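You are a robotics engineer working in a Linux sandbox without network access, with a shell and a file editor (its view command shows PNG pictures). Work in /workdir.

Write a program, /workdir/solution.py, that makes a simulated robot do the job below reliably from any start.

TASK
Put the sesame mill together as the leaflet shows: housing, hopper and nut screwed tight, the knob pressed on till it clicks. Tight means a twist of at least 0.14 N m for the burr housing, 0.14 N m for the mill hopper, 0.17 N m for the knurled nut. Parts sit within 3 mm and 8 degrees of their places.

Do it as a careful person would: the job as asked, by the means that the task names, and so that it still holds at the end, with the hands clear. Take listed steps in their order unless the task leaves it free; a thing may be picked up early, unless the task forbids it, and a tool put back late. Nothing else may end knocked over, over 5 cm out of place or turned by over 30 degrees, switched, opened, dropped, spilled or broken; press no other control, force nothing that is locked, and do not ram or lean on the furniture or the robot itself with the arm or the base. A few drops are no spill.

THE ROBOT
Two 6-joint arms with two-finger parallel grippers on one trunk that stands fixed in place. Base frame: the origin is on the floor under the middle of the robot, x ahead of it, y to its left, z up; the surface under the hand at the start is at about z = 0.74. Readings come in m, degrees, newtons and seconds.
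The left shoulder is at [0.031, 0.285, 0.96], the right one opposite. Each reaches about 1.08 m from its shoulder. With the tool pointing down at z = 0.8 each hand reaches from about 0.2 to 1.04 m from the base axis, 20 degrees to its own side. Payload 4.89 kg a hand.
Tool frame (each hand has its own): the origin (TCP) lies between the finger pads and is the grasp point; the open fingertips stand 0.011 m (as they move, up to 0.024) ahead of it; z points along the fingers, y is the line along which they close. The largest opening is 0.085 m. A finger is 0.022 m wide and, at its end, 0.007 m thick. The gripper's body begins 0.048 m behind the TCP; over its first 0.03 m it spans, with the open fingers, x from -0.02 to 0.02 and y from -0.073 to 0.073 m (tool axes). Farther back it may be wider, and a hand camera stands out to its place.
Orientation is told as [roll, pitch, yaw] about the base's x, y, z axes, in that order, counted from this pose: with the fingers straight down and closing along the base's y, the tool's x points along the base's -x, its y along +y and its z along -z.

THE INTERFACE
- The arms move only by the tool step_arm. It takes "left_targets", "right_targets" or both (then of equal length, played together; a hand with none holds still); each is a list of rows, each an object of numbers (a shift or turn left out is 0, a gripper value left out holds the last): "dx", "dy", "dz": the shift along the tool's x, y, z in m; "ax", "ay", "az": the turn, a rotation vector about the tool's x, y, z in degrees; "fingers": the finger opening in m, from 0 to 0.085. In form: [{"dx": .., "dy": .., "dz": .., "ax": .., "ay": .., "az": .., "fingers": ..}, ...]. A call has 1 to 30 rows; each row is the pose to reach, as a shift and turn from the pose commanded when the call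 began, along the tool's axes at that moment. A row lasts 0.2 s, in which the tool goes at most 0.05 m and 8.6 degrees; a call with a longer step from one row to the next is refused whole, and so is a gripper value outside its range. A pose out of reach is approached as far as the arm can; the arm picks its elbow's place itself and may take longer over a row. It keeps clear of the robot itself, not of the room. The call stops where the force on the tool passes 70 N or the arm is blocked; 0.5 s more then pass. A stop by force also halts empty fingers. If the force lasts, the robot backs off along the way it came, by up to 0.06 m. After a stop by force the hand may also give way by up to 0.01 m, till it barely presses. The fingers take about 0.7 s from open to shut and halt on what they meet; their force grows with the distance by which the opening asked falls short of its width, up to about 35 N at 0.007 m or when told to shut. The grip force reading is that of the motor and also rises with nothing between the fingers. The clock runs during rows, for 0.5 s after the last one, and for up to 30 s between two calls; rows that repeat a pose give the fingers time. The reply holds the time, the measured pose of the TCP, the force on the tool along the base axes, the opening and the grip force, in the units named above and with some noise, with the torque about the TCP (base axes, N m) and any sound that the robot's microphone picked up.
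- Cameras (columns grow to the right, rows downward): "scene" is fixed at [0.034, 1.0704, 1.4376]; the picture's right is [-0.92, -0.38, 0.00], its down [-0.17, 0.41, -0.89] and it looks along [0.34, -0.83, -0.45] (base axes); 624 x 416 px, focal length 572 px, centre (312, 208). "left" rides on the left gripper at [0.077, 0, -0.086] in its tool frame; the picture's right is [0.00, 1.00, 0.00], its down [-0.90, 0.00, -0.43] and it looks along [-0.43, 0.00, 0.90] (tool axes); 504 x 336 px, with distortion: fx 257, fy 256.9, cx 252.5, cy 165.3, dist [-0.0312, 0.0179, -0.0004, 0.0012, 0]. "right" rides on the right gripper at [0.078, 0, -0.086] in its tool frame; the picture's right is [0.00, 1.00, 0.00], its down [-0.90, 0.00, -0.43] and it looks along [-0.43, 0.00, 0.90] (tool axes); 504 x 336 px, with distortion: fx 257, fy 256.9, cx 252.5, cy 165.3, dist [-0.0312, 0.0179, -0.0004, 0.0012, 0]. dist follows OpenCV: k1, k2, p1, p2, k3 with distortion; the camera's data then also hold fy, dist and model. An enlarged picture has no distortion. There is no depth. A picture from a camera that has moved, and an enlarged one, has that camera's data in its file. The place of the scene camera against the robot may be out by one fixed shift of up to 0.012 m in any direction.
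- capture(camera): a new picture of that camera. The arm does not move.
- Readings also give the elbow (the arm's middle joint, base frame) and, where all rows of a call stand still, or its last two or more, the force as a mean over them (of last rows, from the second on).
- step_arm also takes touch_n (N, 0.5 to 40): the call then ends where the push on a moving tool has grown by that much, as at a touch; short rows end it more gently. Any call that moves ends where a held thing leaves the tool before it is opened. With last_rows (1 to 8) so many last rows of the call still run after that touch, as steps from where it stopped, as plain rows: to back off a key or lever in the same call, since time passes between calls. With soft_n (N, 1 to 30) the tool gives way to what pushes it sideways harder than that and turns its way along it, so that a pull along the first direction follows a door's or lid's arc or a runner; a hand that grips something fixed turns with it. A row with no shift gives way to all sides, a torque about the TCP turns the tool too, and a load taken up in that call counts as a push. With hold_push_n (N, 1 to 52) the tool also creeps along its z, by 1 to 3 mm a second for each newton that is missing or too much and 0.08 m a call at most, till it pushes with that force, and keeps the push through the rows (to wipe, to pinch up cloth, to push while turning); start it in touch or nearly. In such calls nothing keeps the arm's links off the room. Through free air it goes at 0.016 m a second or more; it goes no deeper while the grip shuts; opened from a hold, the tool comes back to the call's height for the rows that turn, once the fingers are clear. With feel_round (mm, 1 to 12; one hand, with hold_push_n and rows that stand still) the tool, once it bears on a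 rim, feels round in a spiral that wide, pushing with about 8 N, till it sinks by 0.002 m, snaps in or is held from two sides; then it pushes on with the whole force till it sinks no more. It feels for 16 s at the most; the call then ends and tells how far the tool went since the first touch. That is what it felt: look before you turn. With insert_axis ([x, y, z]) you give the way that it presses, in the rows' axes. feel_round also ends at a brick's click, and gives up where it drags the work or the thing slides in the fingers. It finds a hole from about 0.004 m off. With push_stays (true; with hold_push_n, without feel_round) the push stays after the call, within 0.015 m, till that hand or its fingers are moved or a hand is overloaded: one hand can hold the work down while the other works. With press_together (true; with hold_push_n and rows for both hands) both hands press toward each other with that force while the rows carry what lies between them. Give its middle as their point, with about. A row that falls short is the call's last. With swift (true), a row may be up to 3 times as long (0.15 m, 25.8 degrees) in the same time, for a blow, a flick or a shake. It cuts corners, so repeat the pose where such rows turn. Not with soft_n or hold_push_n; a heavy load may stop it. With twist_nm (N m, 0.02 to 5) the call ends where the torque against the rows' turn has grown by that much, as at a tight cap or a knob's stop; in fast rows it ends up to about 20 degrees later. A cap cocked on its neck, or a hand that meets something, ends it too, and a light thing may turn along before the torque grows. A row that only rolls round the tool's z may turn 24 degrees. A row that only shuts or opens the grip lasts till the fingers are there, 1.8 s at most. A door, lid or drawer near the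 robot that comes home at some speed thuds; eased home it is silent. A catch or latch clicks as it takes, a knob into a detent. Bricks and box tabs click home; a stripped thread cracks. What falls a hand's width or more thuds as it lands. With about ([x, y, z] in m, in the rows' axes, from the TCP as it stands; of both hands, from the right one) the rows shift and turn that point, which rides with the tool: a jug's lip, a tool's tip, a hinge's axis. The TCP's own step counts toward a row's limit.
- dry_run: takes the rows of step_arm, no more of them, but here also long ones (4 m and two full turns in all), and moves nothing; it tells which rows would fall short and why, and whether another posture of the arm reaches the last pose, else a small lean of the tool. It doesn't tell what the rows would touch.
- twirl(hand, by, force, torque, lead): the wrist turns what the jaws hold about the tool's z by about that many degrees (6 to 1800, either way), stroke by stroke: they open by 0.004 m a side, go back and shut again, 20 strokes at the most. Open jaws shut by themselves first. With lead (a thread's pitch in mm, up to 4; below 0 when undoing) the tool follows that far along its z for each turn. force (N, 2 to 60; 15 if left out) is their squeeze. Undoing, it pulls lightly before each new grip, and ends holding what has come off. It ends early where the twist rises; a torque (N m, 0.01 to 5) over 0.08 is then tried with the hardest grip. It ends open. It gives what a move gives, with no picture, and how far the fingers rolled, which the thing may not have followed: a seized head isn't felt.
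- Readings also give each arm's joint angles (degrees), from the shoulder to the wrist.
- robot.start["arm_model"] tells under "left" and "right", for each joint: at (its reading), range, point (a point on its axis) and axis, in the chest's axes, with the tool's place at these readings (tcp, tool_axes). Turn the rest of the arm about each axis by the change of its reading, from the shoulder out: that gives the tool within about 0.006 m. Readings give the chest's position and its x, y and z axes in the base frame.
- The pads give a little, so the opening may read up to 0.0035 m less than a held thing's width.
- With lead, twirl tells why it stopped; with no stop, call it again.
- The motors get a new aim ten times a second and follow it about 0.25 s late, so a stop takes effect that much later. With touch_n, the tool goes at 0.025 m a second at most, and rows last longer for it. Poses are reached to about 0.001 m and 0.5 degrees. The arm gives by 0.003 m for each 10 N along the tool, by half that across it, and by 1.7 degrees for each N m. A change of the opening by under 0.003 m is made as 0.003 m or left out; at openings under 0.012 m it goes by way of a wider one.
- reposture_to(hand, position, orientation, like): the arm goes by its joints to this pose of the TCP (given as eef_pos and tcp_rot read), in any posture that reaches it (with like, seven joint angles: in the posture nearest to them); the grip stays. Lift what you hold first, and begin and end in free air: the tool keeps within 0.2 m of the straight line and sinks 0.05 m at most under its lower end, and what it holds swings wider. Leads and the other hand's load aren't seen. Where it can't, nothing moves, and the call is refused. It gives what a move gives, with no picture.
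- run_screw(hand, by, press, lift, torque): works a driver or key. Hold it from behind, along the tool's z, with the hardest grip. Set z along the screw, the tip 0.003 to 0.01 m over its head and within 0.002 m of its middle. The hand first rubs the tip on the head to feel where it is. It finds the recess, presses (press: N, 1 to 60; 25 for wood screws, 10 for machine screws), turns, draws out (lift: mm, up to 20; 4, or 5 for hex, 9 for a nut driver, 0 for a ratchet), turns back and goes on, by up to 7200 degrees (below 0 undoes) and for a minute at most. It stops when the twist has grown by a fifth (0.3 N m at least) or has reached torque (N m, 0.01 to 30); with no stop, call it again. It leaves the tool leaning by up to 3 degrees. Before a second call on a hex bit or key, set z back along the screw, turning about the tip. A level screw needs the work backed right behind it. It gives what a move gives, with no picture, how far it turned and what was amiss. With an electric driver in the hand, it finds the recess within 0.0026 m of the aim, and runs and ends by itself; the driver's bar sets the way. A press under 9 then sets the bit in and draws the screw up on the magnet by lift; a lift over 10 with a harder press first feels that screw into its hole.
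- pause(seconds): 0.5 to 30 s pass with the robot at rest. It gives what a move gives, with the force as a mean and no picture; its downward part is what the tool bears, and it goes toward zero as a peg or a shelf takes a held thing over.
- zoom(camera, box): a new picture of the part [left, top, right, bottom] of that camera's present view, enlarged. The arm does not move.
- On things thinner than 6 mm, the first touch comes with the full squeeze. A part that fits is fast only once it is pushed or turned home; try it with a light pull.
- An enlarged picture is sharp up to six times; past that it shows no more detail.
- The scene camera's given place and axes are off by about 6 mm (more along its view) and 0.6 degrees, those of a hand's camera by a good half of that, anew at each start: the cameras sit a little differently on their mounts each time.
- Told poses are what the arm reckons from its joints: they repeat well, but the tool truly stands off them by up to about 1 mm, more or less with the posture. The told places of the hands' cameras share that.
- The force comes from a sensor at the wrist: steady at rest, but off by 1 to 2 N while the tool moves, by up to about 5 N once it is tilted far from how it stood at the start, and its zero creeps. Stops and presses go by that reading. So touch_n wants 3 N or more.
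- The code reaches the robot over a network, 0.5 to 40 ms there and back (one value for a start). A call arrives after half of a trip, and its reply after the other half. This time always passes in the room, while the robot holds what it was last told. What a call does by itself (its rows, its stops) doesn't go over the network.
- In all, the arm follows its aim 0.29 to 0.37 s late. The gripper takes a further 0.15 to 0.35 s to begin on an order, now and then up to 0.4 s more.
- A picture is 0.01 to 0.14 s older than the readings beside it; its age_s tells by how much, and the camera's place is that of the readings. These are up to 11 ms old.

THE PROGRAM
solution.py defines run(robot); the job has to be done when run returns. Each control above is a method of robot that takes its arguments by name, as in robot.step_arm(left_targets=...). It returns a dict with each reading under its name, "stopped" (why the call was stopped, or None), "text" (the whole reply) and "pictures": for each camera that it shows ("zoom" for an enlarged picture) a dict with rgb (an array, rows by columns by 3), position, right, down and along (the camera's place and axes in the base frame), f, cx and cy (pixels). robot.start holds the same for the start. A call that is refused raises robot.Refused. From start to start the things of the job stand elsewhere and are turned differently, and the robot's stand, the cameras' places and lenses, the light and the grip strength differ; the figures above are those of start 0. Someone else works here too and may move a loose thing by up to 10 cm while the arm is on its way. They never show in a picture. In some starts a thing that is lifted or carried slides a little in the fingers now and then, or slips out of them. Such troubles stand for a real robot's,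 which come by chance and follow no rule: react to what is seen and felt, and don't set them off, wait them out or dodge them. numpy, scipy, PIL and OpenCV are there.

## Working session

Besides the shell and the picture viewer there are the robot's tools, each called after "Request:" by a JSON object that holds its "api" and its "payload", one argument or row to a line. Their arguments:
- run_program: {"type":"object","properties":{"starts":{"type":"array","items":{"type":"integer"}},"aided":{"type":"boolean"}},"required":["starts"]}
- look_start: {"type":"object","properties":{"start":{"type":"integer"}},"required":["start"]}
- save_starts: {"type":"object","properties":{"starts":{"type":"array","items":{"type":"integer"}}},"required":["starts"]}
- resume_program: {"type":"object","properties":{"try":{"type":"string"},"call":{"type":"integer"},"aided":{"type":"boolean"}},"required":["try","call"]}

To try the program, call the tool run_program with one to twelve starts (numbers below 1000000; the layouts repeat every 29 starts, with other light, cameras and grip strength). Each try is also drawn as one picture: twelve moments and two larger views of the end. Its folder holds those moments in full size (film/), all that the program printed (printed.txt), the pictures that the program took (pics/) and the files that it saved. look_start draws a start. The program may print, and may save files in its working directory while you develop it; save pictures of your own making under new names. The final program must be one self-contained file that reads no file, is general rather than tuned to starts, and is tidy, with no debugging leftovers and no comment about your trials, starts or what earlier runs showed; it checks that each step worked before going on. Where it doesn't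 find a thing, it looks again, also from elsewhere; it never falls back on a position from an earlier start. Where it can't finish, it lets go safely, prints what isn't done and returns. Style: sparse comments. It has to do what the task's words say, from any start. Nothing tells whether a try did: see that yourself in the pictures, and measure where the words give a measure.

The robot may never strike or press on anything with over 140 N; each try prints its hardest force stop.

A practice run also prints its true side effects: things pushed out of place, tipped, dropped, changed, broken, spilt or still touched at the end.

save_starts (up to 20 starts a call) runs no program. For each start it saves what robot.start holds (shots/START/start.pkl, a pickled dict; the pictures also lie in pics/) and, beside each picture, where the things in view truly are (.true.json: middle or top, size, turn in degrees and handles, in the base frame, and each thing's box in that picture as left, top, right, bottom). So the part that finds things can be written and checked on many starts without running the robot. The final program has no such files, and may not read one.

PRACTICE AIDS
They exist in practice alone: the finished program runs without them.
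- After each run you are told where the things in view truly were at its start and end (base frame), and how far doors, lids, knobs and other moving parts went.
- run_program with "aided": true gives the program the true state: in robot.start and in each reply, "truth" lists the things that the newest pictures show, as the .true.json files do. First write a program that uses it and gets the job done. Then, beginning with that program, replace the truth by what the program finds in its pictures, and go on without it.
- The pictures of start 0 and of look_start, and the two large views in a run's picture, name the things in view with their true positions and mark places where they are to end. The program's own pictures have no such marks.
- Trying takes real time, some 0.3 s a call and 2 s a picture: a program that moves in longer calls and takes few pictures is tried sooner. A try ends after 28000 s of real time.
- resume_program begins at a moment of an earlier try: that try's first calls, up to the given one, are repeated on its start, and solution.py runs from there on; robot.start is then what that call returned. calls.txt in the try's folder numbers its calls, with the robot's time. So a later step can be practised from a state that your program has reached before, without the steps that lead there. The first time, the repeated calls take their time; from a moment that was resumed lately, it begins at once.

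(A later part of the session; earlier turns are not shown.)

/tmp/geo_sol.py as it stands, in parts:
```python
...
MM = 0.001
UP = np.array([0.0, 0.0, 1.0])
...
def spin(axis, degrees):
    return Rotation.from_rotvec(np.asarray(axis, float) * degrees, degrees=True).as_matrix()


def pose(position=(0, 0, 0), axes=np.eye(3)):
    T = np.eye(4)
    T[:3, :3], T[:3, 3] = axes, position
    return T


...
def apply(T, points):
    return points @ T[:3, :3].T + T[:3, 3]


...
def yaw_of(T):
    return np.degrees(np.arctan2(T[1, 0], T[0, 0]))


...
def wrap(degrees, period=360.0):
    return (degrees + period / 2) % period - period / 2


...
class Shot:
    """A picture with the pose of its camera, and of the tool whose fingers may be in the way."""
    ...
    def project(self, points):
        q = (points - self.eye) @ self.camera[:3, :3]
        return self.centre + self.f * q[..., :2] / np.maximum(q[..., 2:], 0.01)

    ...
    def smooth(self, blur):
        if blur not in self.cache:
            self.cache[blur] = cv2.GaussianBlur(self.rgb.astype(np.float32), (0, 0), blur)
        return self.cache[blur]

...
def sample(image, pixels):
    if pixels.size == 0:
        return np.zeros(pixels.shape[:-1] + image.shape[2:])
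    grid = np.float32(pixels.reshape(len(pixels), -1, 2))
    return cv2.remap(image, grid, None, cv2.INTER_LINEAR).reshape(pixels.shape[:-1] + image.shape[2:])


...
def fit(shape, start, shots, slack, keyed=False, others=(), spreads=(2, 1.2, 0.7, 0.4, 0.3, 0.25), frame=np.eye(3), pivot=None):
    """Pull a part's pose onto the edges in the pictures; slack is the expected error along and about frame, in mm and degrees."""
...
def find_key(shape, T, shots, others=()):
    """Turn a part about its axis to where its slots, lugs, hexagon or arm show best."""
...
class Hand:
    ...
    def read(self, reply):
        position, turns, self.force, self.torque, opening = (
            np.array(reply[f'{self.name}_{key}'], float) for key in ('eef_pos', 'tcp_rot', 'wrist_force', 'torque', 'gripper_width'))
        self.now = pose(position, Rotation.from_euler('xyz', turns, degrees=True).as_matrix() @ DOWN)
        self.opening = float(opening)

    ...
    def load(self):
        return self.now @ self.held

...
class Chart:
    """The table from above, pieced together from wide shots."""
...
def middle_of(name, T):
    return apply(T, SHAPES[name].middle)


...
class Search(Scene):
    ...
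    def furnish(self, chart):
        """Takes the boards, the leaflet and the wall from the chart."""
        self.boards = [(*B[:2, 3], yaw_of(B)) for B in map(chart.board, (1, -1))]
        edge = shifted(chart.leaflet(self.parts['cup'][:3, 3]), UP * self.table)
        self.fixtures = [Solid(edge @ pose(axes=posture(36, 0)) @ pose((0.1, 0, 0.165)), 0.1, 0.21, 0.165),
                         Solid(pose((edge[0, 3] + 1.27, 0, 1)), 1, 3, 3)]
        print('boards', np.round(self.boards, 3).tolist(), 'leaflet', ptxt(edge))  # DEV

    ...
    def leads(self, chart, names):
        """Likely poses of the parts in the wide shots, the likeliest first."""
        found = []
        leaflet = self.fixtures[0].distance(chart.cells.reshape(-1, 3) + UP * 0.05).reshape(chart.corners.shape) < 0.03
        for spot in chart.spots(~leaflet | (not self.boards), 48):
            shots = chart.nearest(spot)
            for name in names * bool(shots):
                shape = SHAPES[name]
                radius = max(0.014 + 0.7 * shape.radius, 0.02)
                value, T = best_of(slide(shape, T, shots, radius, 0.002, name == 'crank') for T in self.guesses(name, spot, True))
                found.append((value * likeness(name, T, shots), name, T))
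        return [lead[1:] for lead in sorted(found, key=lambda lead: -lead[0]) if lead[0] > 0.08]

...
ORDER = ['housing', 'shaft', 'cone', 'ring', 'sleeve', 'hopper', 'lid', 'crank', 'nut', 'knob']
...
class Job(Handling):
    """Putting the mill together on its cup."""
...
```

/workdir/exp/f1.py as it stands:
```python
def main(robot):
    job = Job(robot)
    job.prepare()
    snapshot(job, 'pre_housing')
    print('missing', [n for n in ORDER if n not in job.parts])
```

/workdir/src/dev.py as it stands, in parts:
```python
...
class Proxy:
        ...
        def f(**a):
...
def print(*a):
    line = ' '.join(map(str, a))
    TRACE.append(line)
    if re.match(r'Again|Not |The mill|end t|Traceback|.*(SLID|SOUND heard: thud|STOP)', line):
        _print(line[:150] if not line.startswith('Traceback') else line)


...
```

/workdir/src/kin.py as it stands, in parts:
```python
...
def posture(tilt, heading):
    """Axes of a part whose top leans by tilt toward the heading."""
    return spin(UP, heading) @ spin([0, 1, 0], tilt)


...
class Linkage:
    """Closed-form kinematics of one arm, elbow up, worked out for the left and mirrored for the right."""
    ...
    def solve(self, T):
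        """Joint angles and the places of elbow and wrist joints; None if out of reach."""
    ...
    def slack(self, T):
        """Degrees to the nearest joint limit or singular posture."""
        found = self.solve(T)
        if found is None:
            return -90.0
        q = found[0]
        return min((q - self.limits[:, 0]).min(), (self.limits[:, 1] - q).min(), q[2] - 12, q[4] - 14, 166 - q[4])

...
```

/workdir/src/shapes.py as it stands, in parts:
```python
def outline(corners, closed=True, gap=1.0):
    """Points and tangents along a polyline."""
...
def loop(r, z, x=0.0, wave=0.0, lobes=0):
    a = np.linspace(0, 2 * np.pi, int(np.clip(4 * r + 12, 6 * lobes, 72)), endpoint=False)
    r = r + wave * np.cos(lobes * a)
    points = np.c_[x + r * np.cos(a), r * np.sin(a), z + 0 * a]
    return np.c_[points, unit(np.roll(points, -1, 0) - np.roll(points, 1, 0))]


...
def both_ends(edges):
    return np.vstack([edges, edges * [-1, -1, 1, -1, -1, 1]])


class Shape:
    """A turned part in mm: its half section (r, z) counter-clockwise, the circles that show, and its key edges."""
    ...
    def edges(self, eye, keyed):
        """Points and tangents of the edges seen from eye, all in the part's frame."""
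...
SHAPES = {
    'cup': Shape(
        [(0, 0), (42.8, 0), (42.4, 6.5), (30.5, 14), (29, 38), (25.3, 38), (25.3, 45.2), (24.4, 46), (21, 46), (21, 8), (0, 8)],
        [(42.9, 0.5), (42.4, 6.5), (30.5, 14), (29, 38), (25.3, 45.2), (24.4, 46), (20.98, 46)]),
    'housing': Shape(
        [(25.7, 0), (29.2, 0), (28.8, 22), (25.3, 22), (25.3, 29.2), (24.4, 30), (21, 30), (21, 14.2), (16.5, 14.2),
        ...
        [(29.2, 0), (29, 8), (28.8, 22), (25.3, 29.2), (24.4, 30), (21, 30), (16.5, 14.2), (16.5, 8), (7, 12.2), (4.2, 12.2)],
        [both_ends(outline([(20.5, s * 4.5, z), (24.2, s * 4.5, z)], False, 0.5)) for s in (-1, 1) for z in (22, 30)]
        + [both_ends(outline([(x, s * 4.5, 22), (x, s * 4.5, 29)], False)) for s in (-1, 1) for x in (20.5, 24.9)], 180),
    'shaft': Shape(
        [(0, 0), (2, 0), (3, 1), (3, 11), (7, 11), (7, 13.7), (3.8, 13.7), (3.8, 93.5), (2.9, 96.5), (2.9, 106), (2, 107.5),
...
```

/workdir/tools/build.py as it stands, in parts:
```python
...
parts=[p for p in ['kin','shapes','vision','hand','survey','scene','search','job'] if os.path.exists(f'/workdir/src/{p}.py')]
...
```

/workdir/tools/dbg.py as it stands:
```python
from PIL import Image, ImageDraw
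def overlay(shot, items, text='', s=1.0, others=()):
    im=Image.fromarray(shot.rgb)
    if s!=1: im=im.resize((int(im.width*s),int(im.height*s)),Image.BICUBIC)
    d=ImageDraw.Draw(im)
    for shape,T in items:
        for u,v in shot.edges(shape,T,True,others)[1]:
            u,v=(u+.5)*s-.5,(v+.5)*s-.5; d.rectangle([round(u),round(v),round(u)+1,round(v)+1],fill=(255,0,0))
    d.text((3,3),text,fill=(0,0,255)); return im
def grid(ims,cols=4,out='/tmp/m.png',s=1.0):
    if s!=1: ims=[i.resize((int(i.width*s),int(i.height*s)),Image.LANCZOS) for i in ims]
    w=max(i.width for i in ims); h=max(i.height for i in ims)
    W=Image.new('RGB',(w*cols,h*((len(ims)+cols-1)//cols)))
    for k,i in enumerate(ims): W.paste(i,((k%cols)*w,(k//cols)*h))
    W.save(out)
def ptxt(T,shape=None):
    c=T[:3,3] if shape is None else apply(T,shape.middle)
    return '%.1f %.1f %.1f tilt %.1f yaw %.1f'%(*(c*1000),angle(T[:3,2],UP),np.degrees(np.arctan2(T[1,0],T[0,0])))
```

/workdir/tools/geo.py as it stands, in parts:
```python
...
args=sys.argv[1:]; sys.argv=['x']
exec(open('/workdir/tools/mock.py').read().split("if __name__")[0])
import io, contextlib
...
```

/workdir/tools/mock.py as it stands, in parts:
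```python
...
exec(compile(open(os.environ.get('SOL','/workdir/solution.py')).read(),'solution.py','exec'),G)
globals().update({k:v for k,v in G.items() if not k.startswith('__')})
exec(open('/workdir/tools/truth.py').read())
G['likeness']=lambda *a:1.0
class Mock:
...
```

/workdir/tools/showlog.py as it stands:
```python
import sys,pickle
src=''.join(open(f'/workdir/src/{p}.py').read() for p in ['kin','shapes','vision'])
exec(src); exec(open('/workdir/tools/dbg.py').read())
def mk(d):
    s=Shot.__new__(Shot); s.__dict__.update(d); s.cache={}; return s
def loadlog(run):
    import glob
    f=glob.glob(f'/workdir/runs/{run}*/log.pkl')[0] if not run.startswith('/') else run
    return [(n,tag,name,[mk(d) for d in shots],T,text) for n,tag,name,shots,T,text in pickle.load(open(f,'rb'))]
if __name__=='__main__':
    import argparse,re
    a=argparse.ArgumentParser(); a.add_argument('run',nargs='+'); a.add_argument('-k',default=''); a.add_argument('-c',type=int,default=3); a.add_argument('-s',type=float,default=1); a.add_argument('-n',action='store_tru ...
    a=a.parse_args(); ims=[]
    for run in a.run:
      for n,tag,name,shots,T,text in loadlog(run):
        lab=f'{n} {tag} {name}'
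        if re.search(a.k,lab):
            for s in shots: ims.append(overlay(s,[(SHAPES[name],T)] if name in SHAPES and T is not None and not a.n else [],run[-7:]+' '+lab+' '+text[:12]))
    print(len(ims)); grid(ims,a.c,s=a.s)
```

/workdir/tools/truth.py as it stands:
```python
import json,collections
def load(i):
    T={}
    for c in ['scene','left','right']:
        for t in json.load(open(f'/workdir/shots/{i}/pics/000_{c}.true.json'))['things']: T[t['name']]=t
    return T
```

```bash
cd /workdir && cat > /tmp/b.py <<'EOF'
import pickle,numpy as np,sys,cv2
F,y,X=pickle.load(open('/tmp/F.pkl','rb'))
def sc(a,b,la,lb):
    im=np.full((400,400,3),255,np.uint8)
    u=((a-a.min())/np.ptp(a)*370+15).astype(int); v=(385-(b-b.min())/np.ptp(b)*370).astype(int)
    for k in np.argsort(y): cv2.circle(im,(int(u[k]),int(v[k])),2,(0,0,255) if y[k] else (0,160,0),-1)
    cv2.putText(im,'%s %.0f..%.0f  %s %.0f..%.0f'%(la,a.min(),a.max(),lb,b.min(),b.max()),(5,12),0,0.4,(0,0,0)); cv2.rectangle(im,(0,0),(399,399),(0,0,0)); return im
s=X[:,2]>120; X=X[s];y=y[s];F=F[s]
cv2.imwrite('/tmp/m.png',np.vstack([np.hstack([sc(X[:,1],X[:,2],'q2','q3'),sc(X[:,0],X[:,1],'q1','q2'),sc(X[:,6]*1e3,X[:,7]*1e3,'ex','ey')]),np.hstack([sc(X[:,3],X[:,2],'q4','q3'),sc(X[:,15]*1e3,X[:,16]*1e3,'w3x','w3y'),sc(np.hypot(X[:,15]-.031,X[:,16]-.285)*1e3,X[:,2],'span','q3')])]))
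EOF
python /tmp/b.py
```

```text
(no output)
```

View /tmp/m.png

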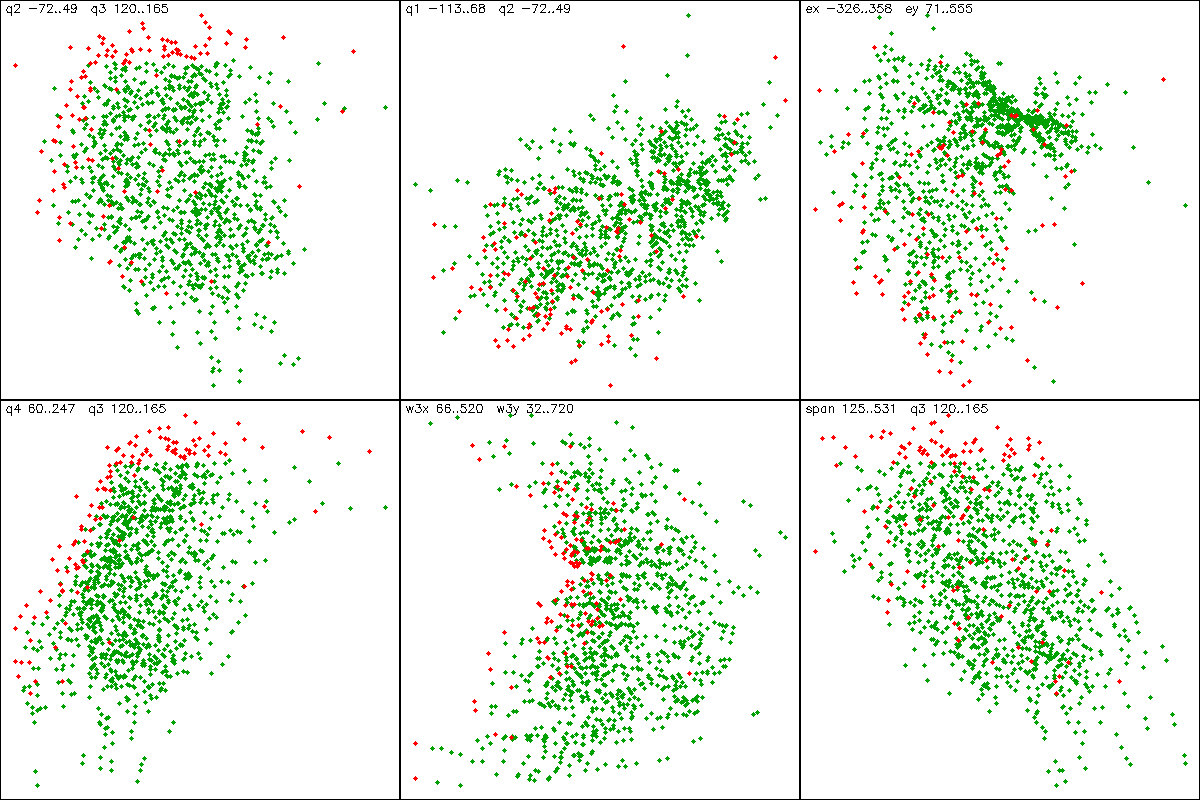

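```bash
cd /workdir && cat > /tmp/a.py <<'EOF'
import pickle,re,collections
exec(open('src/kin.py').read())
np.set_printoptions(suppress=True,linewidth=200)
D=pickle.load(open('runs/033_start0/dry.pkl','rb'))
st=pickle.load(open('shots/0/start.pkl','rb'))
print(np.round(st['arm_model']['left']['point'],3), np.round(st['arm_model']['left']['axis'],2), st['arm_model']['left']['at'])
L={h:Linkage(st['arm_model'][h],np.array(st['chest position'])) for h in('left','right')}
c=0
for h,path,text,_ in D:
    m=re.search(r'short: row ([\d, ]+) \(row (\d+): ([^;]*); ([^;]*)',text)
    if not m or 'body' not in m.group(3): continue
    n=int(m.group(2))-1; f=L[h].solve(path[n])
    if f is None or not 125<f[0][2]<158: continue
    c+=1
    if c%2: continue
    print(h,len(path),m.group(1),m.group(4),'|',f[0].round(0),L[h].solve(path[n-1])[0].round(0),L[h].solve(path[-1])[0].round(0))
EOF
python /tmp/a.py
```

```text
[[0.06  0.42  0.   ]
 [0.031 0.285 0.   ]
 [0.031 0.285 0.   ]
 [0.08  0.408 0.424]
 [0.46  0.326 0.373]
 [0.433 0.202 0.373]
 [0.531 0.181 0.273]] [[ 0.    0.   -1.  ]
 [ 0.21  0.98  0.  ]
 [ 0.    0.    0.  ]
 [ 0.21  0.98  0.  ]
 [-0.21 -0.98  0.  ]
 [ 0.98 -0.21  0.  ]
 [-0.   -0.    1.  ]] [12.22, 2.96, 0.0, 94.61, 97.62, 90.06, 12.23]
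left 22 22 short by 0.012 m and 2.0 degrees | [ -60.  -57.  152.  120.   88. -104.] [-57. -53. 151. 121.  88. -99.] [ -60.  -57.  152.  120.   88. -104.]
right 13 13 short by 0.03 m and 7.0 degrees | [ -19.  -58.  151.   93.   90. -100.] [-17. -50. 149.  99.  90. -92.] [ -19.  -58.  151.   93.   90. -100.]
right 17 15, 16, 17 short by 0.003 m and 0.0 degrees | [-48. -52. 146.  92.  80. -79.] [-45. -47. 144.  96.  80. -73.] [-55. -64. 149.  83.  78. -89.]
right 17 16, 17 short by 0.004 m and 1.0 degrees | [-74. -26. 157. 120.  91.  -9.] [-69. -24. 154. 120.  91.  -9.] [-79. -28. 161. 121.  91. -10.]
left 26 26 short by 0.004 m and 1.0 degrees | [ -67.  -54.  156.  102.   90. -160.] [ -64.  -50.  154.  104.   90. -154.] [ -67.  -54.  156.  102.   90. -160.]
left 13 12, 13 short by 0.027 m and 3.0 degrees | [-27. -52. 155.  91.  70.   6.] [-23. -44. 151.  96.  72.   6.] [-30. -61. 158.  85.  68.   5.]
right 24 22, 23, 24 short by 0.004 m and 132.0 degrees | [-45. -36. 137.  81.  78. 139.] [-43. -34. 135.  82.  78. 133.] [-49. -41. 139.  77.  77. 152.]
right 19 19 short by 0.018 m and 348.0 degrees | [-34. -64. 142.  78.  90. 151.] [-32. -59. 142.  82.  90. 143.] [-34. -64. 142.  78.  90. 151.]
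right 15 14, 15 short by 0.022 m and 8.0 degrees | [ -72.  -60.  150.  113.   86. -165.] [ -67.  -53.  147.  116.   86. -153.] [ -78.  -67.  151.  109.   86. -178.]
left 13 12, 13 short by 0.016 m and 3.0 degrees | [-18. -56. 144.  83.  80.  51.] [-16. -49. 142.  88.  81.  48.] [-21. -64. 146.  77.  79.  55.]
left 28 24, 25, 26, 27, 28 short by 0.004 m and 1.0 degrees | [ -57.  -53.  153.   98.   80. -143.] [ -55.  -50.  151.  100.   80. -136.] [ -69.  -73.  158.   83.   78. -169.]
right 25 24 short by 0.009 m and 202.0 degrees | [   8.   11.  137.  108.  108. -167.] [   7.    9.  136.  106.  107. -160.] [   8.   12.  139.  109.  108. -174.]
left 25 23, 24, 25 short by 0.006 m and 160.0 degrees | [-36. -23. 131.  68.  82. 144.] [-34. -21. 129.  69.  83. 138.] [-40. -25. 135.  65.  82. 155.]
left 27 23, 24, 25, 26, 27 short by 0.003 m and 139.0 degrees | [-57. -31. 133.  70.  66. 116.] [-54. -29. 131.  72.  67. 112.] [-69. -39. 139.  63.  62. 135.]
right 27 23, 24, 25, 26, 27 short by 0.007 m and 181.0 degrees | [-76. -13. 143.  92.  87. 109.] [-73. -13. 141.  92.  87. 104.] [-90. -13. 151.  93.  86. 128.]
left 18 18 short by 0.011 m and 1.0 degrees | [-57. -56. 144.  96.  81. -81.] [-53. -51. 142.  99.  82. -76.] [-57. -56. 144.  96.  81. -81.]
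right 17 16, 17 short by 0.004 m and 1.0 degrees | [ -47.  -49.  152.  103.   90. -104.] [-44. -44. 150. 106.  90. -98.] [ -50.  -55.  154.   99.   90. -111.]
right 26 26 short by 0.008 m and 184.0 degrees | [-45.  -8. 132.  84. 112. 145.] [-43.  -8. 131.  84. 111. 140.] [-45.  -8. 132.  84. 112. 145.]
right 17 12, 13, 14, 15, 16, 17 short by 0.011 m and 3.0 degrees | [-74. -28. 149.  90.  87.  -8.] [-67. -25. 145.  91.  87.  -7.] [-105.  -47.  169.   77.   86.  -12.]
left 16 15, 16 short by 0.011 m and 3.0 degrees | [  -7.  -56.  147.   90.   79. -103.] [ -6. -50. 144.  94.  80. -95.] [  -9.  -62.  148.   86.   78. -110.]
right 16 15, 16 short by 0.005 m and 0.0 degrees | [-57. -52. 147.  94.  90. -81.] [-53. -47. 145.  98.  90. -76.] [-61. -58. 148.  90.  90. -87.]
right 16 14, 15, 16 short by 0.019 m and 3.0 degrees | [-36. -44. 139.  60.  69. -39.] [-33. -39. 137.  65.  71. -36.] [-41. -54. 143.  50.  66. -45.]
left 17 16, 17 short by 0.005 m and 1.0 degrees | [ 68.  21. 144. 176. 131. -35.] [ 65.  16. 142. 169. 129. -32.] [ 72.  26. 145. 184. 134. -38.]
right 15 12, 13, 14, 15 short by 0.003 m and 1.0 degrees | [-76. -40. 147.  87.  86.   5.] [-70. -35. 144.  91.  87.   4.] [-95. -60. 156.  71.  85.   6.]
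left 13 13 short by 0.012 m and 2.0 degrees | [-37. -65. 141.  76.  90.  15.] [-33. -58. 139.  82.  90.  15.] [-37. -65. 141.  76.  90.  15.]
right 17 15, 16, 17 short by 0.023 m and 4.0 degrees | [ -41.  -55.  154.   98.   90. -102.] [-39. -49. 151. 103.  90. -95.] [ -47.  -71.  157.   86.   90. -116.]
left 19 18, 19 short by 0.022 m and 5.0 degrees | [ -39.  -54.  157.  103.   90. -112.] [ -36.  -48.  154.  106.   90. -105.] [ -42.  -60.  159.   99.   90. -119.]
right 20 17, 18, 19, 20 short by 0.006 m and 2.0 degrees | [-65. -41. 142.  66.  72. -46.] [-61. -38. 140.  69.  73. -44.] [-76. -54. 148.  54.  69. -55.]
right 14 13, 14 short by 0.007 m and 0.0 degrees | [-53. -49. 157. 108.  90. -35.] [-49. -42. 154. 112.  90. -32.] [-57. -58. 160. 102.  90. -37.]
left 17 14, 15, 16, 17 short by 0.011 m and 4.0 degrees | [-91. -48. 147.  79.  85.   7.] [-84. -43. 144.  83.  85.   7.] [-113.  -68.  154.   62.   84.    6.]
left 16 16 short by 0.019 m and 3.0 degrees | [ 43.   7. 151. 154. 101. -15.] [ 41.   4. 149. 148. 101. -13.] [ 43.   7. 151. 154. 101. -15.]
```

```bash
cd /workdir && cat > /tmp/a.py <<'EOF'
import sys; sys.argv=['x']
exec(open('tools/showlog.py').read().split("if __name__")[0])
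ims=[]
for run,nums,yaws in (('032_start0',(89,148),(-174,1)),('032_start13',(88,251),(-46,94)),('032_start15',(82,141),(166,-14))):
    for n,tag,name,shots,T,text in loadlog(run):
        if n in nums and name=='housing':
            T=pose(T[:3,3],spin(UP,yaws[nums.index(n)]))
            s=shots[0]; row=[]
            for z in (30,12):
                t=np.linspace(-32,32,321)*MM
                P=apply(T,np.stack(np.meshgrid(t,-t,[z*MM]),-1)[:,:,0].reshape(-1,3))
                im=sample(s.smooth(0.5),s.project(P).reshape(321,321,2))
                im=np.clip((im-(120 if z==30 else 0))*(2 if z==30 else 1),0,255).astype(np.uint8)
                row.append(im)
            ims.append(np.vstack(row))
cv2.imwrite('/tmp/m.png',np.hstack(ims)[...,::-1])
EOF
python /tmp/a.py
```

```text
(no output)
```

View /tmp/m.png

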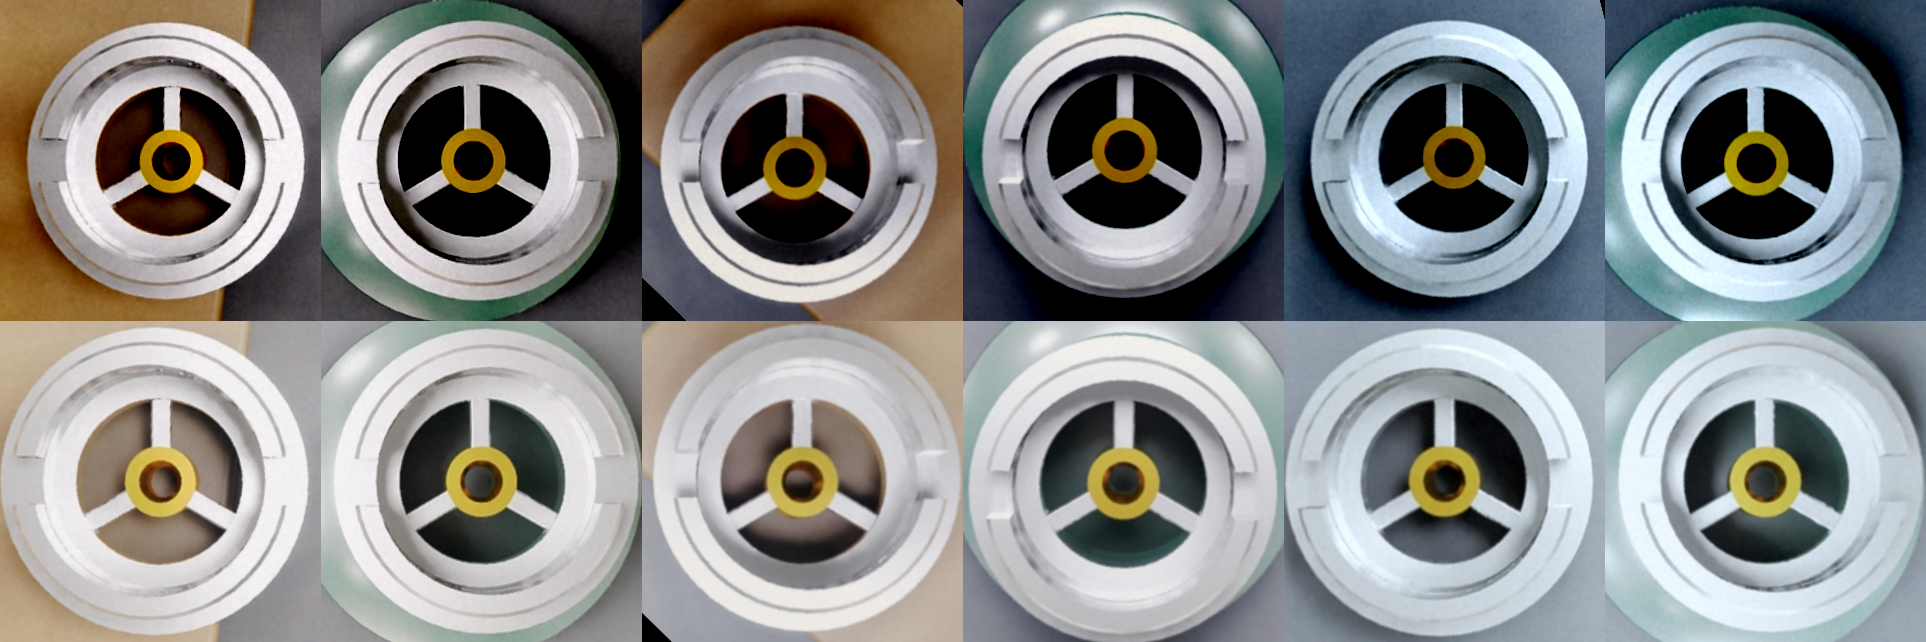

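```bash
cd /workdir && python - <<'EOF'
s=open('src/shapes.py').read()
old=s[s.index("        [both_ends(outline([(20.5, s * 4.5, z)"):s.index("    'shaft': Shape(")]
new='''        [both_ends(outline([(21, s * 4.5, 30), (24.6, s * 4.5, 30)], False, 0.25)) for s in (-1, 1)]
        + [edges[abs(edges[:, 1]) > 5] for edges in (loop(24.4, 30), loop(25.3, 29.2))]
        + [outline(np.array([(7.5, s * 1.8, 12), (16, s * 1.8, 12)]) @ spin(UP, -a), False, 0.5) for s in (-1, 1) for a in (90, 210, 330)], 360),
'''
s=s.replace(old,new)
open('src/shapes.py','w').write(s)
EOF
cat > /tmp/a.py <<'EOF'
import sys; sys.argv=['x']
exec(open('tools/showlog.py').read().split("if __name__")[0].replace("exec(src)","exec(src.replace('    return T @ pose(axes=spin(UP, turns[values.argmax()]))','    global V; V=values\\n    return T @ pose(axes=spin(UP, turns[values.argmax()]))'))"))
for run,yaws in (('032_start0',(-174,1)),('032_start13',(-46,94)),('032_start15',(166,-14))):
    for n,tag,name,shots,T,text in loadlog(run):
        if name=='housing' and tag in('locate','mill'):
            T=pose(T[:3,3],spin(UP,yaws[tag=='mill']))
            F=find_key(SHAPES[name],T,shots); k=V.argmax()
            G=fit(SHAPES[name],F,shots,[1,1,0.05,0.05,0.05,3],True,(),(0.7,0.4,0.3))
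            print(run,n,tag,'err %.1f %.1f'%(wrap(yaw_of(F)-yaw_of(T)),wrap(yaw_of(G)-yaw_of(T))),(np.array([V[(k+j)%240] for j in(80,160,40,120,200)])-V[k]).round(0)/9)
EOF
python /tmp/a.py | sed 's/\([0-9]\)\.[0-9]\{3,\}/\1/g'
```

```text
032_start0 89 locate err 0.0 -0.1 [ -60  -55 -266 -211 -271]
032_start0 148 mill err 0.0 0.8 [ -29  -27.         -129.         -102.         -131]
032_start0 172 mill err 0.0 0.7 [ -32  -28 -114  -86 -118]
032_start0 198 mill err 0.0 0.6 [-39 -37.         -79 -42 -82]
032_start0 223 mill err 1.5 0.7 [-26 -22 -31  -8 -35.        ]
032_start0 249 mill err 1.5 0.9 [-32 -27 -35  -7 -39]
032_start13 88 locate err 0.0 -0.3 [ -41.          -47 -268.         -220 -261]
032_start13 135 locate err 0.0 -0.5 [ -41  -44 -265 -221 -263]
032_start13 251 mill err 0.0 -0.2 [ -30  -31 -151 -120 -150]
032_start13 260 mill err 0.0 -0.3 [ -30  -30 -151 -121 -151]
032_start13 269 mill err 0.0 -0.5 [ -30  -31 -153.         -121 -152]
032_start13 298 mill err 0.0 -0.5 [ -29  -31 -150 -119 -149]
032_start13 307 mill err 0.0 -0.4 [ -30.          -30 -151.         -120 -150]
032_start13 326 mill err 0.0 -0.5 [ -31  -32 -154 -122 -153]
032_start15 82 locate err 0.0 0.4 [ -57  -62 -279.         -216 -274]
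032_start15 141 mill err 0.0 0.4 [ -37  -31 -158 -127 -165.        ]
032_start15 165 mill err 0.0 0.4 [ -39.          -30 -146 -115 -154]
032_start15 191 mill err 0.0 0.4 [-31 -30 -82 -52 -84]
032_start15 212 mill err 0.0 0.4 [-37 -31 -70 -38 -76]
032_start15 230 mill err 0.0 0.5 [-37 -31 -63 -32 -70]
032_start15 251 mill err 0.0 0.5 [-35 -29.         -65 -36 -71]
032_start15 272 mill err 0.0 0.5 [-35 -28 -62 -34 -69]
032_start15 293 mill err 0.0 0.5 [-36 -30 -65 -35 -71]
032_start15 318 mill err 1.5 0.4 [-31.         -26 -28  -1 -32]
```

```bash
cd /workdir && python tools/build.py --exp exp/f1.py --out /tmp/geo_sol.py && cat > tools/leads.py <<'EOF'
import sys,glob,time; runs=sys.argv[1:]; sys.argv=['x']
import os; os.environ['SOL']='/tmp/geo_sol.py'
exec(open('/workdir/tools/mock.py').read().split("if __name__")[0].replace("G['likeness']=lambda *a:1.0",""))
def mk(d):
    s=Shot.__new__(Shot); s.__dict__.update(d); s.cache={}; return s
for run in runs:
    i=int(run.split('start')[1])%29
    L=pickle.load(open(f'/workdir/runs/{run}/log.pkl','rb')); sv=[l for l in L if l[1]=='survey']
    m=Mock(i); job=Job(m); job.parts={'cup':m.parts['cup']}
    chart=Chart([mk(d) for d in sv[1][3]],0.74); job.furnish(chart); t=time.time()
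    out=[];seen=[]
    for v,name,T in job.leads(chart,ORDER):
        p=middle_of(name,T)
        true=[n for n,P in m.parts.items() if np.linalg.norm(middle_of(n,P)[:2]-p[:2])<0.03 or n=='crank' and np.linalg.norm(apply(P,np.array([.05,0,0]))[:2]-p[:2])<0.03]
        if true and true[0]!=name: continue
        if any(np.linalg.norm(p-q)<0.012 for q in seen): continue
        seen.append(p); out.append('%s%s %.2f'%('' if true else '~',name,v))
    print(run,'%.0fs'%(time.time()-t),out[:24])
EOF
sed -i 's/return \[lead\[1:\] for lead in sorted(found, key=lambda lead: -lead\[0\]) if lead\[0\] > 0.08\]/return [lead for lead in sorted(found, key=lambda lead: -lead[0]) if lead[0] > 0.08]/' src/search.py && python tools/build.py --exp exp/f1.py --out /tmp/geo_sol.py && python tools/leads.py 032_start0 032_start13 032_start15 032_start18
```

```text
(no output)
```

```bash
cd /workdir && sed -i 's/^import sys,glob,time; runs=sys.argv\[1:\]/import sys,glob,time; RUNS=sys.argv[1:]/; s/^for run in runs:/for run in RUNS:/' tools/leads.py && tail -5 tools/mock.py | cut -c1-200; grep -n "__name__" tools/mock.py; python tools/leads.py 032_start0 032_start13 032_start15 032_start18
```

```text
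        return dict(stopped=None,text='',pictures={'zoom':s.pic(camera,257.*k,((252.5-box[0])*k,(165.3-box[1])*k))})
if __name__=='__main__':
    os.makedirs('/tmp/mock',exist_ok=True); os.chdir('/tmp/mock')
    for i in sys.argv[1:]:
        m=Mock(int(i)); G['COUNT'][0]=0; G['run'](m); print('calls',m.n,'rows',m.rows,'pics',m.pics)
73:if __name__=='__main__':
```

```bash
cd /workdir && sed -i "s/^globals().update({k:v for k,v in G.items() if not k.startswith('__')})/G['print']=G['_print']\nglobals().update({k:v for k,v in G.items() if not k.startswith('__')})/" tools/mock.py && python tools/leads.py 032_start0 032_start13 032_start15 032_start18 | grep -v ^boards
```

```text
032_start0 27s ['cone 0.74', 'ring 0.73', 'lid 0.68', 'sleeve 0.64', 'nut 0.62', 'hopper 0.59', 'housing 0.56', 'crank 0.55', '~ring 0.55', 'knob 0.50', '~ring 0.46', '~shaft 0.37', '~sleeve 0.36', '~crank 0.35', '~shaft 0.34', '~shaft 0.32', '~sleeve 0.32', '~shaft 0.32', '~cone 0.31', 'shaft 0.28', '~ring 0.27', '~shaft 0.27', '~shaft 0.26', '~crank 0.26']
032_start13 24s ['lid 0.74', 'ring 0.72', 'cone 0.68', 'crank 0.62', 'sleeve 0.62', 'nut 0.60', 'housing 0.58', 'hopper 0.58', 'knob 0.47', '~ring 0.40', '~knob 0.34', '~cone 0.33', '~shaft 0.32', '~crank 0.31', '~crank 0.29', '~shaft 0.28', 'shaft 0.28', '~crank 0.28', '~knob 0.28', '~cone 0.28', '~knob 0.28', '~crank 0.27', '~knob 0.27', '~shaft 0.27']
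032_start15 20s ['knob 0.68', 'ring 0.68', 'cone 0.67', 'hopper 0.62', 'crank 0.61', 'nut 0.60', 'sleeve 0.56', 'housing 0.52', 'lid 0.51', '~cone 0.39', '~shaft 0.38', 'shaft 0.35', '~shaft 0.34', '~crank 0.34', '~sleeve 0.33', '~crank 0.32', '~shaft 0.32', '~shaft 0.32', '~crank 0.31', '~crank 0.31', '~sleeve 0.30', '~shaft 0.29', '~ring 0.29', '~crank 0.28']
032_start18 26s ['cone 0.75', 'knob 0.74', 'ring 0.70', 'sleeve 0.67', 'nut 0.65', 'housing 0.59', 'lid 0.56', 'hopper 0.50', 'crank 0.47', '~crank 0.44', '~cone 0.40', '~ring 0.37', '~cone 0.36', 'shaft 0.34', '~shaft 0.33', '~crank 0.32', '~cone 0.31', '~ring 0.29', '~shaft 0.29', '~shaft 0.28', '~crank 0.27', '~cone 0.27', '~shaft 0.27', '~crank 0.27']
```

```bash
cd /workdir && python - <<'EOF'
s=open('src/kin.py').read()
s=s.replace('''        """Degrees to the nearest joint limit or singular posture."""''','''        """Degrees to the nearest joint limit, singular posture, or posture in which the arm meets the robot."""''')
s=s.replace('''        return min((q - self.limits[:, 0]).min(), (self.limits[:, 1] - q).min(), q[2] - 12, q[4] - 14, 166 - q[4])''',
'''        backward = q[1] + 44 + 0.65 * min(q[0] + 45, 0)
        return min((q - self.limits[:, 0]).min(), (self.limits[:, 1] - q).min(), q[2] - 12, 160 - q[2], q[4] - 14, 166 - q[4], backward)''')
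open('src/kin.py','w').write(s)
EOF
cat > /tmp/a.py <<'EOF'
import pickle,re,collections
exec(open('src/kin.py').read())
np.set_printoptions(suppress=True,linewidth=200)
D=pickle.load(open('runs/033_start0/dry.pkl','rb'))
st=pickle.load(open('shots/0/start.pkl','rb'))
L={h:Linkage(st['arm_model'][h],np.array(st['chest position'])) for h in('left','right')}
okn=okr=0
for h,path,text,_ in D:
    m=re.search(r'short: row ([\d, ]+) \(row (\d+): ([^;]*); short by ([\d.]+) m and ([\d.]+)',text)
    if not m:
        okn+=1; okr+=L[h].slack(path[-1])<2; continue
    n=int(m.group(2))-1; f=L[h].solve(path[n])
    if f is None or float(m.group(5))>40 or L[h].slack(path[n])<2 or path[n][1,3]*(1 if h=='left' else -1)<0: continue
    print(h,len(path),m.group(2),m.group(3)[:12],m.group(4),m.group(5),'|',f[0].round(0),round(L[h].slack(path[n])),path[n][:3,3].round(2),path[n][:3,2].round(2))
print(okn,okr)
EOF
python /tmp/a.py
```

```text
right 20 20 joint 6 at i 0.002 30.0 | [  27.  -16.  135.  112.   80. -156.] 19 [ 0.25 -0.13  0.93] [-0.19  0.09 -0.98]
right 25 22 joint 6 at i 0.004 27.0 | [-31.  33.  82. 132.  77. 156.] 19 [ 0.8  -0.64  0.96] [ 0.37  0.05 -0.93]
left 20 19 joint 6 at i 0.001 16.0 | [  15.    4.  135.  139.   90. -169.] 6 [0.4  0.19 0.85] [ 0.  0. -1.]
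right 22 21 joint 6 at i 0.002 21.0 | [  25.  -28.  141.  118.  100. -162.] 13 [ 0.28 -0.22  0.96] [ 0.16 -0.11 -0.98]
right 21 20 joint 6 at i 0.002 17.0 | [-15. -26. 156. 141.  87. 165.] 4 [ 0.35 -0.35  0.87] [ 0.2  -0.   -0.98]
right 22 20 joint 6 at i 0.003 35.0 | [-34. -18. 152. 124.  86. 152.] 8 [ 0.32 -0.41  0.84] [-0.11  0.15 -0.98]
left 23 22 joint 6 at i 0.002 14.0 | [-12.   9. 120. 106.  87. 172.] 3 [0.45 0.35 0.87] [-0.38 -0.13 -0.91]
right 20 19 joint 6 at i 0.003 19.0 | [  15.   37.   76.  113.   90. -166.] 9 [ 0.71 -0.1   0.91] [ 0.  0. -1.]
left 19 19 joint 6 at i 0.003 36.0 | [  32.    2.  123.  125.   90. -149.] 26 [0.36 0.07 0.92] [ 0.  0. -1.]
left 19 19 joint 6 at i 0.002 17.0 | [-17.  43.  71. 114.  90. 168.] 7 [0.82 0.51 0.87] [ 0.  0. -1.]
right 19 19 joint 6 at i 0.001 14.0 | [-16.  48.  54. 102.  90. 171.] 4 [ 0.86 -0.51  0.92] [ 0.  0. -1.]
right 21 21 joint 6 at i 0.001 12.0 | [-13.  44.  71. 117. 102. 173.] 2 [ 0.82 -0.51  0.87] [-0.01 -0.21 -0.98]
right 22 21 joint 6 at i 0.002 20.0 | [  20.   -6.  124.  109.   82. -166.] 9 [ 0.35 -0.14  0.95] [-0.19  0.07 -0.98]
right 20 19 joint 6 at i 0.002 20.0 | [-23.  22.  93. 115.  90. 164.] 11 [ 0.68 -0.54  0.95] [ 0. -0. -1.]
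left 23 22 joint 6 at i 0.002 26.0 | [-33. -32. 138. 107.  66. 155.] 12 [0.4  0.36 0.99] [ 0.23 -0.33 -0.91]
right 22 19 joint 6 at i 0.003 37.0 | [-38.  -9. 148. 139.  90. 147.] 12 [ 0.37 -0.49  0.84] [ 0. -0. -1.]
left 27 23 joint 6 at i 0.004 32.0 | [-28.  35. 110. 183.  95. 151.] 24 [0.73 0.65 0.86] [ 0.5   0.37 -0.78]
left 21 20 joint 6 at i 0.003 25.0 | [-24.  33.  86. 108.  89. 160.] 15 [0.69 0.55 0.87] [-0.17 -0.1  -0.98]
right 26 22 joint 6 at i 0.004 35.0 | [-36.  33.  85. 132.  73. 147.] 28 [ 0.77 -0.68  0.92] [ 0.34  0.11 -0.93]
right 20 20 joint 6 at i 0.003 19.0 | [-15. -19. 137. 118. 102. 165.] 10 [ 0.38 -0.42  0.94] [-0.06 -0.2  -0.98]
left 20 19 joint 6 at i 0.004 40.0 | [-37.  -3. 147. 144.  90. 144.] 13 [0.39 0.5  0.82] [-0.  0. -1.]
right 19 19 joint 6 at i 0.002 17.0 | [  17.   54.   50.  104.   90. -168.] 7 [ 0.81 -0.05  0.87] [ 0.  0. -1.]
right 21 20 joint 6 at i 0.002 17.0 | [  15.    0.  132.  123.   84. -169.] 6 [ 0.36 -0.17  0.86] [-0.19  0.06 -0.98]
left 15 13 joint 6 at i 0.007 34.0 | [-43.  51.  64.  88. 119. 152.] 23 [0.57 0.87 0.82] [-0.63  0.08 -0.77]
left 23 20 joint 6 at i 0.003 31.0 | [-27.  23.  95. 122.  99. 153.] 22 [0.67 0.62 0.94] [-0.    0.18 -0.98]
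right 25 22 joint 6 at i 0.004 36.0 | [-39.  28. 107. 148.  72. 146.] 29 [ 0.68 -0.66  0.86] [ 0.36  0.1  -0.93]
left 23 22 joint 6 at i 0.003 20.0 | [-20.  25.  99. 137. 110. 162.] 13 [0.7  0.6  0.93] [ 0.1   0.39 -0.91]
right 21 21 joint 6 at i 0.002 20.0 | [-24.  40.  82. 115.  99. 165.] 10 [ 0.71 -0.61  0.82] [-0.18 -0.1  -0.98]
left 24 22 joint 6 at i 0.002 33.0 | [  32.    3.  114.  101.  107. -152.] 23 [0.37 0.15 0.95] [-0.07  0.38 -0.92]
right 21 20 joint 6 at i 0.003 39.0 | [  40.   20.  136.  167.   88. -143.] 24 [ 0.31 -0.02  0.79] [ 0.13  0.15 -0.98]
right 27 27 joint 6 at i 0.003 32.0 | [-38.   7. 130. 104. 123. 157.] 18 [ 0.29 -0.6   0.87] [-0.69 -0.14 -0.71]
left 17 17 the arm woul 0.013 2.0 | [ 63.  35. 153. 212. 129.  59.] 7 [0.24 0.11 0.79] [ 0.71 -0.   -0.71]
right 28 26 joint 6 at i 0.002 39.0 | [  53.    5.  137.  171.  121. -138.] 23 [ 0.34 -0.04  0.95] [ 0.67  0.02 -0.74]
left 17 16 the arm woul 0.005 1.0 | [ 68.  21. 144. 176. 131. -35.] 16 [0.23 0.07 0.82] [ 0.67  0.11 -0.74]
right 19 15 the arm woul 0.005 2.0 | [-54. -25. 143.  84.  77.  46.] 13 [ 0.28 -0.41  0.91] [-0.14  0.57 -0.81]
right 22 21 joint 6 at i 0.002 18.0 | [  22.   48.   69.  120.  101. -167.] 8 [ 0.74 -0.04  0.83] [ 0.12 -0.16 -0.98]
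left 23 20 joint 6 at i 0.005 40.0 | [-42.  24.  91. 115.  90. 144.] 31 [0.62 0.74 0.94] [-0.  0. -1.]
right 20 17 the arm woul 0.012 5.0 | [-47. -18. 149.  95.  75.  67.] 11 [ 0.27 -0.37  0.86] [-0.2   0.59 -0.78]
left 23 21 joint 6 at i 0.002 23.0 | [-27. -20. 152. 139.  81. 159.] 8 [0.38 0.39 0.87] [ 0.17 -0.08 -0.98]
right 19 19 joint 6 at i 0.002 21.0 | [  24.  -17.  134.  117.   90. -163.] 12 [ 0.3  -0.16  0.95] [ 0.  0. -1.]
left 21 19 joint 6 at i 0.004 31.0 | [-35.  19.  96. 116.  90. 154.] 21 [0.62 0.65 0.95] [-0.  0. -1.]
left 21 19 joint 6 at i 0.003 25.0 | [-23.  21.  87. 108.  90. 160.] 15 [0.69 0.54 1.  ] [ 0.  0. -1.]
right 23 19 joint 6 at i 0.005 40.0 | [-43.  26.  95. 120.  90. 144.] 31 [ 0.61 -0.75  0.9 ] [ 0. -0. -1.]
right 27 24 joint 6 at i 0.003 40.0 | [  37.   10.  129.  108.  117. -143.] 31 [ 0.29 -0.22  0.84] [-0.1  -0.64 -0.76]
left 28 23 joint 6 at i 0.005 40.0 | [-42.  17. 102. 137. 123. 137.] 38 [0.53 0.83 1.01] [-0.18  0.58 -0.8 ]
left 19 19 joint 6 at i 0.002 18.0 | [  22.   -5.  120.  115.   90. -167.] 8 [0.39 0.14 0.98] [ 0.  0. -1.]
left 23 23 joint 6 at i 0.003 39.0 | [  36.   20.  120.  119.   76. -149.] 26 [0.27 0.02 0.81] [-0.42  0.01 -0.91]
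left 16 16 the arm woul 0.019 3.0 | [ 43.   7. 151. 154. 101. -15.] 9 [0.2  0.17 0.77] [ 0.08  0.19 -0.98]
right 19 19 joint 6 at i 0.001 13.0 | [  14.   45.   69.  113.   90. -172.] 3 [ 0.76 -0.1   0.86] [ 0.  0. -1.]
452 63
```

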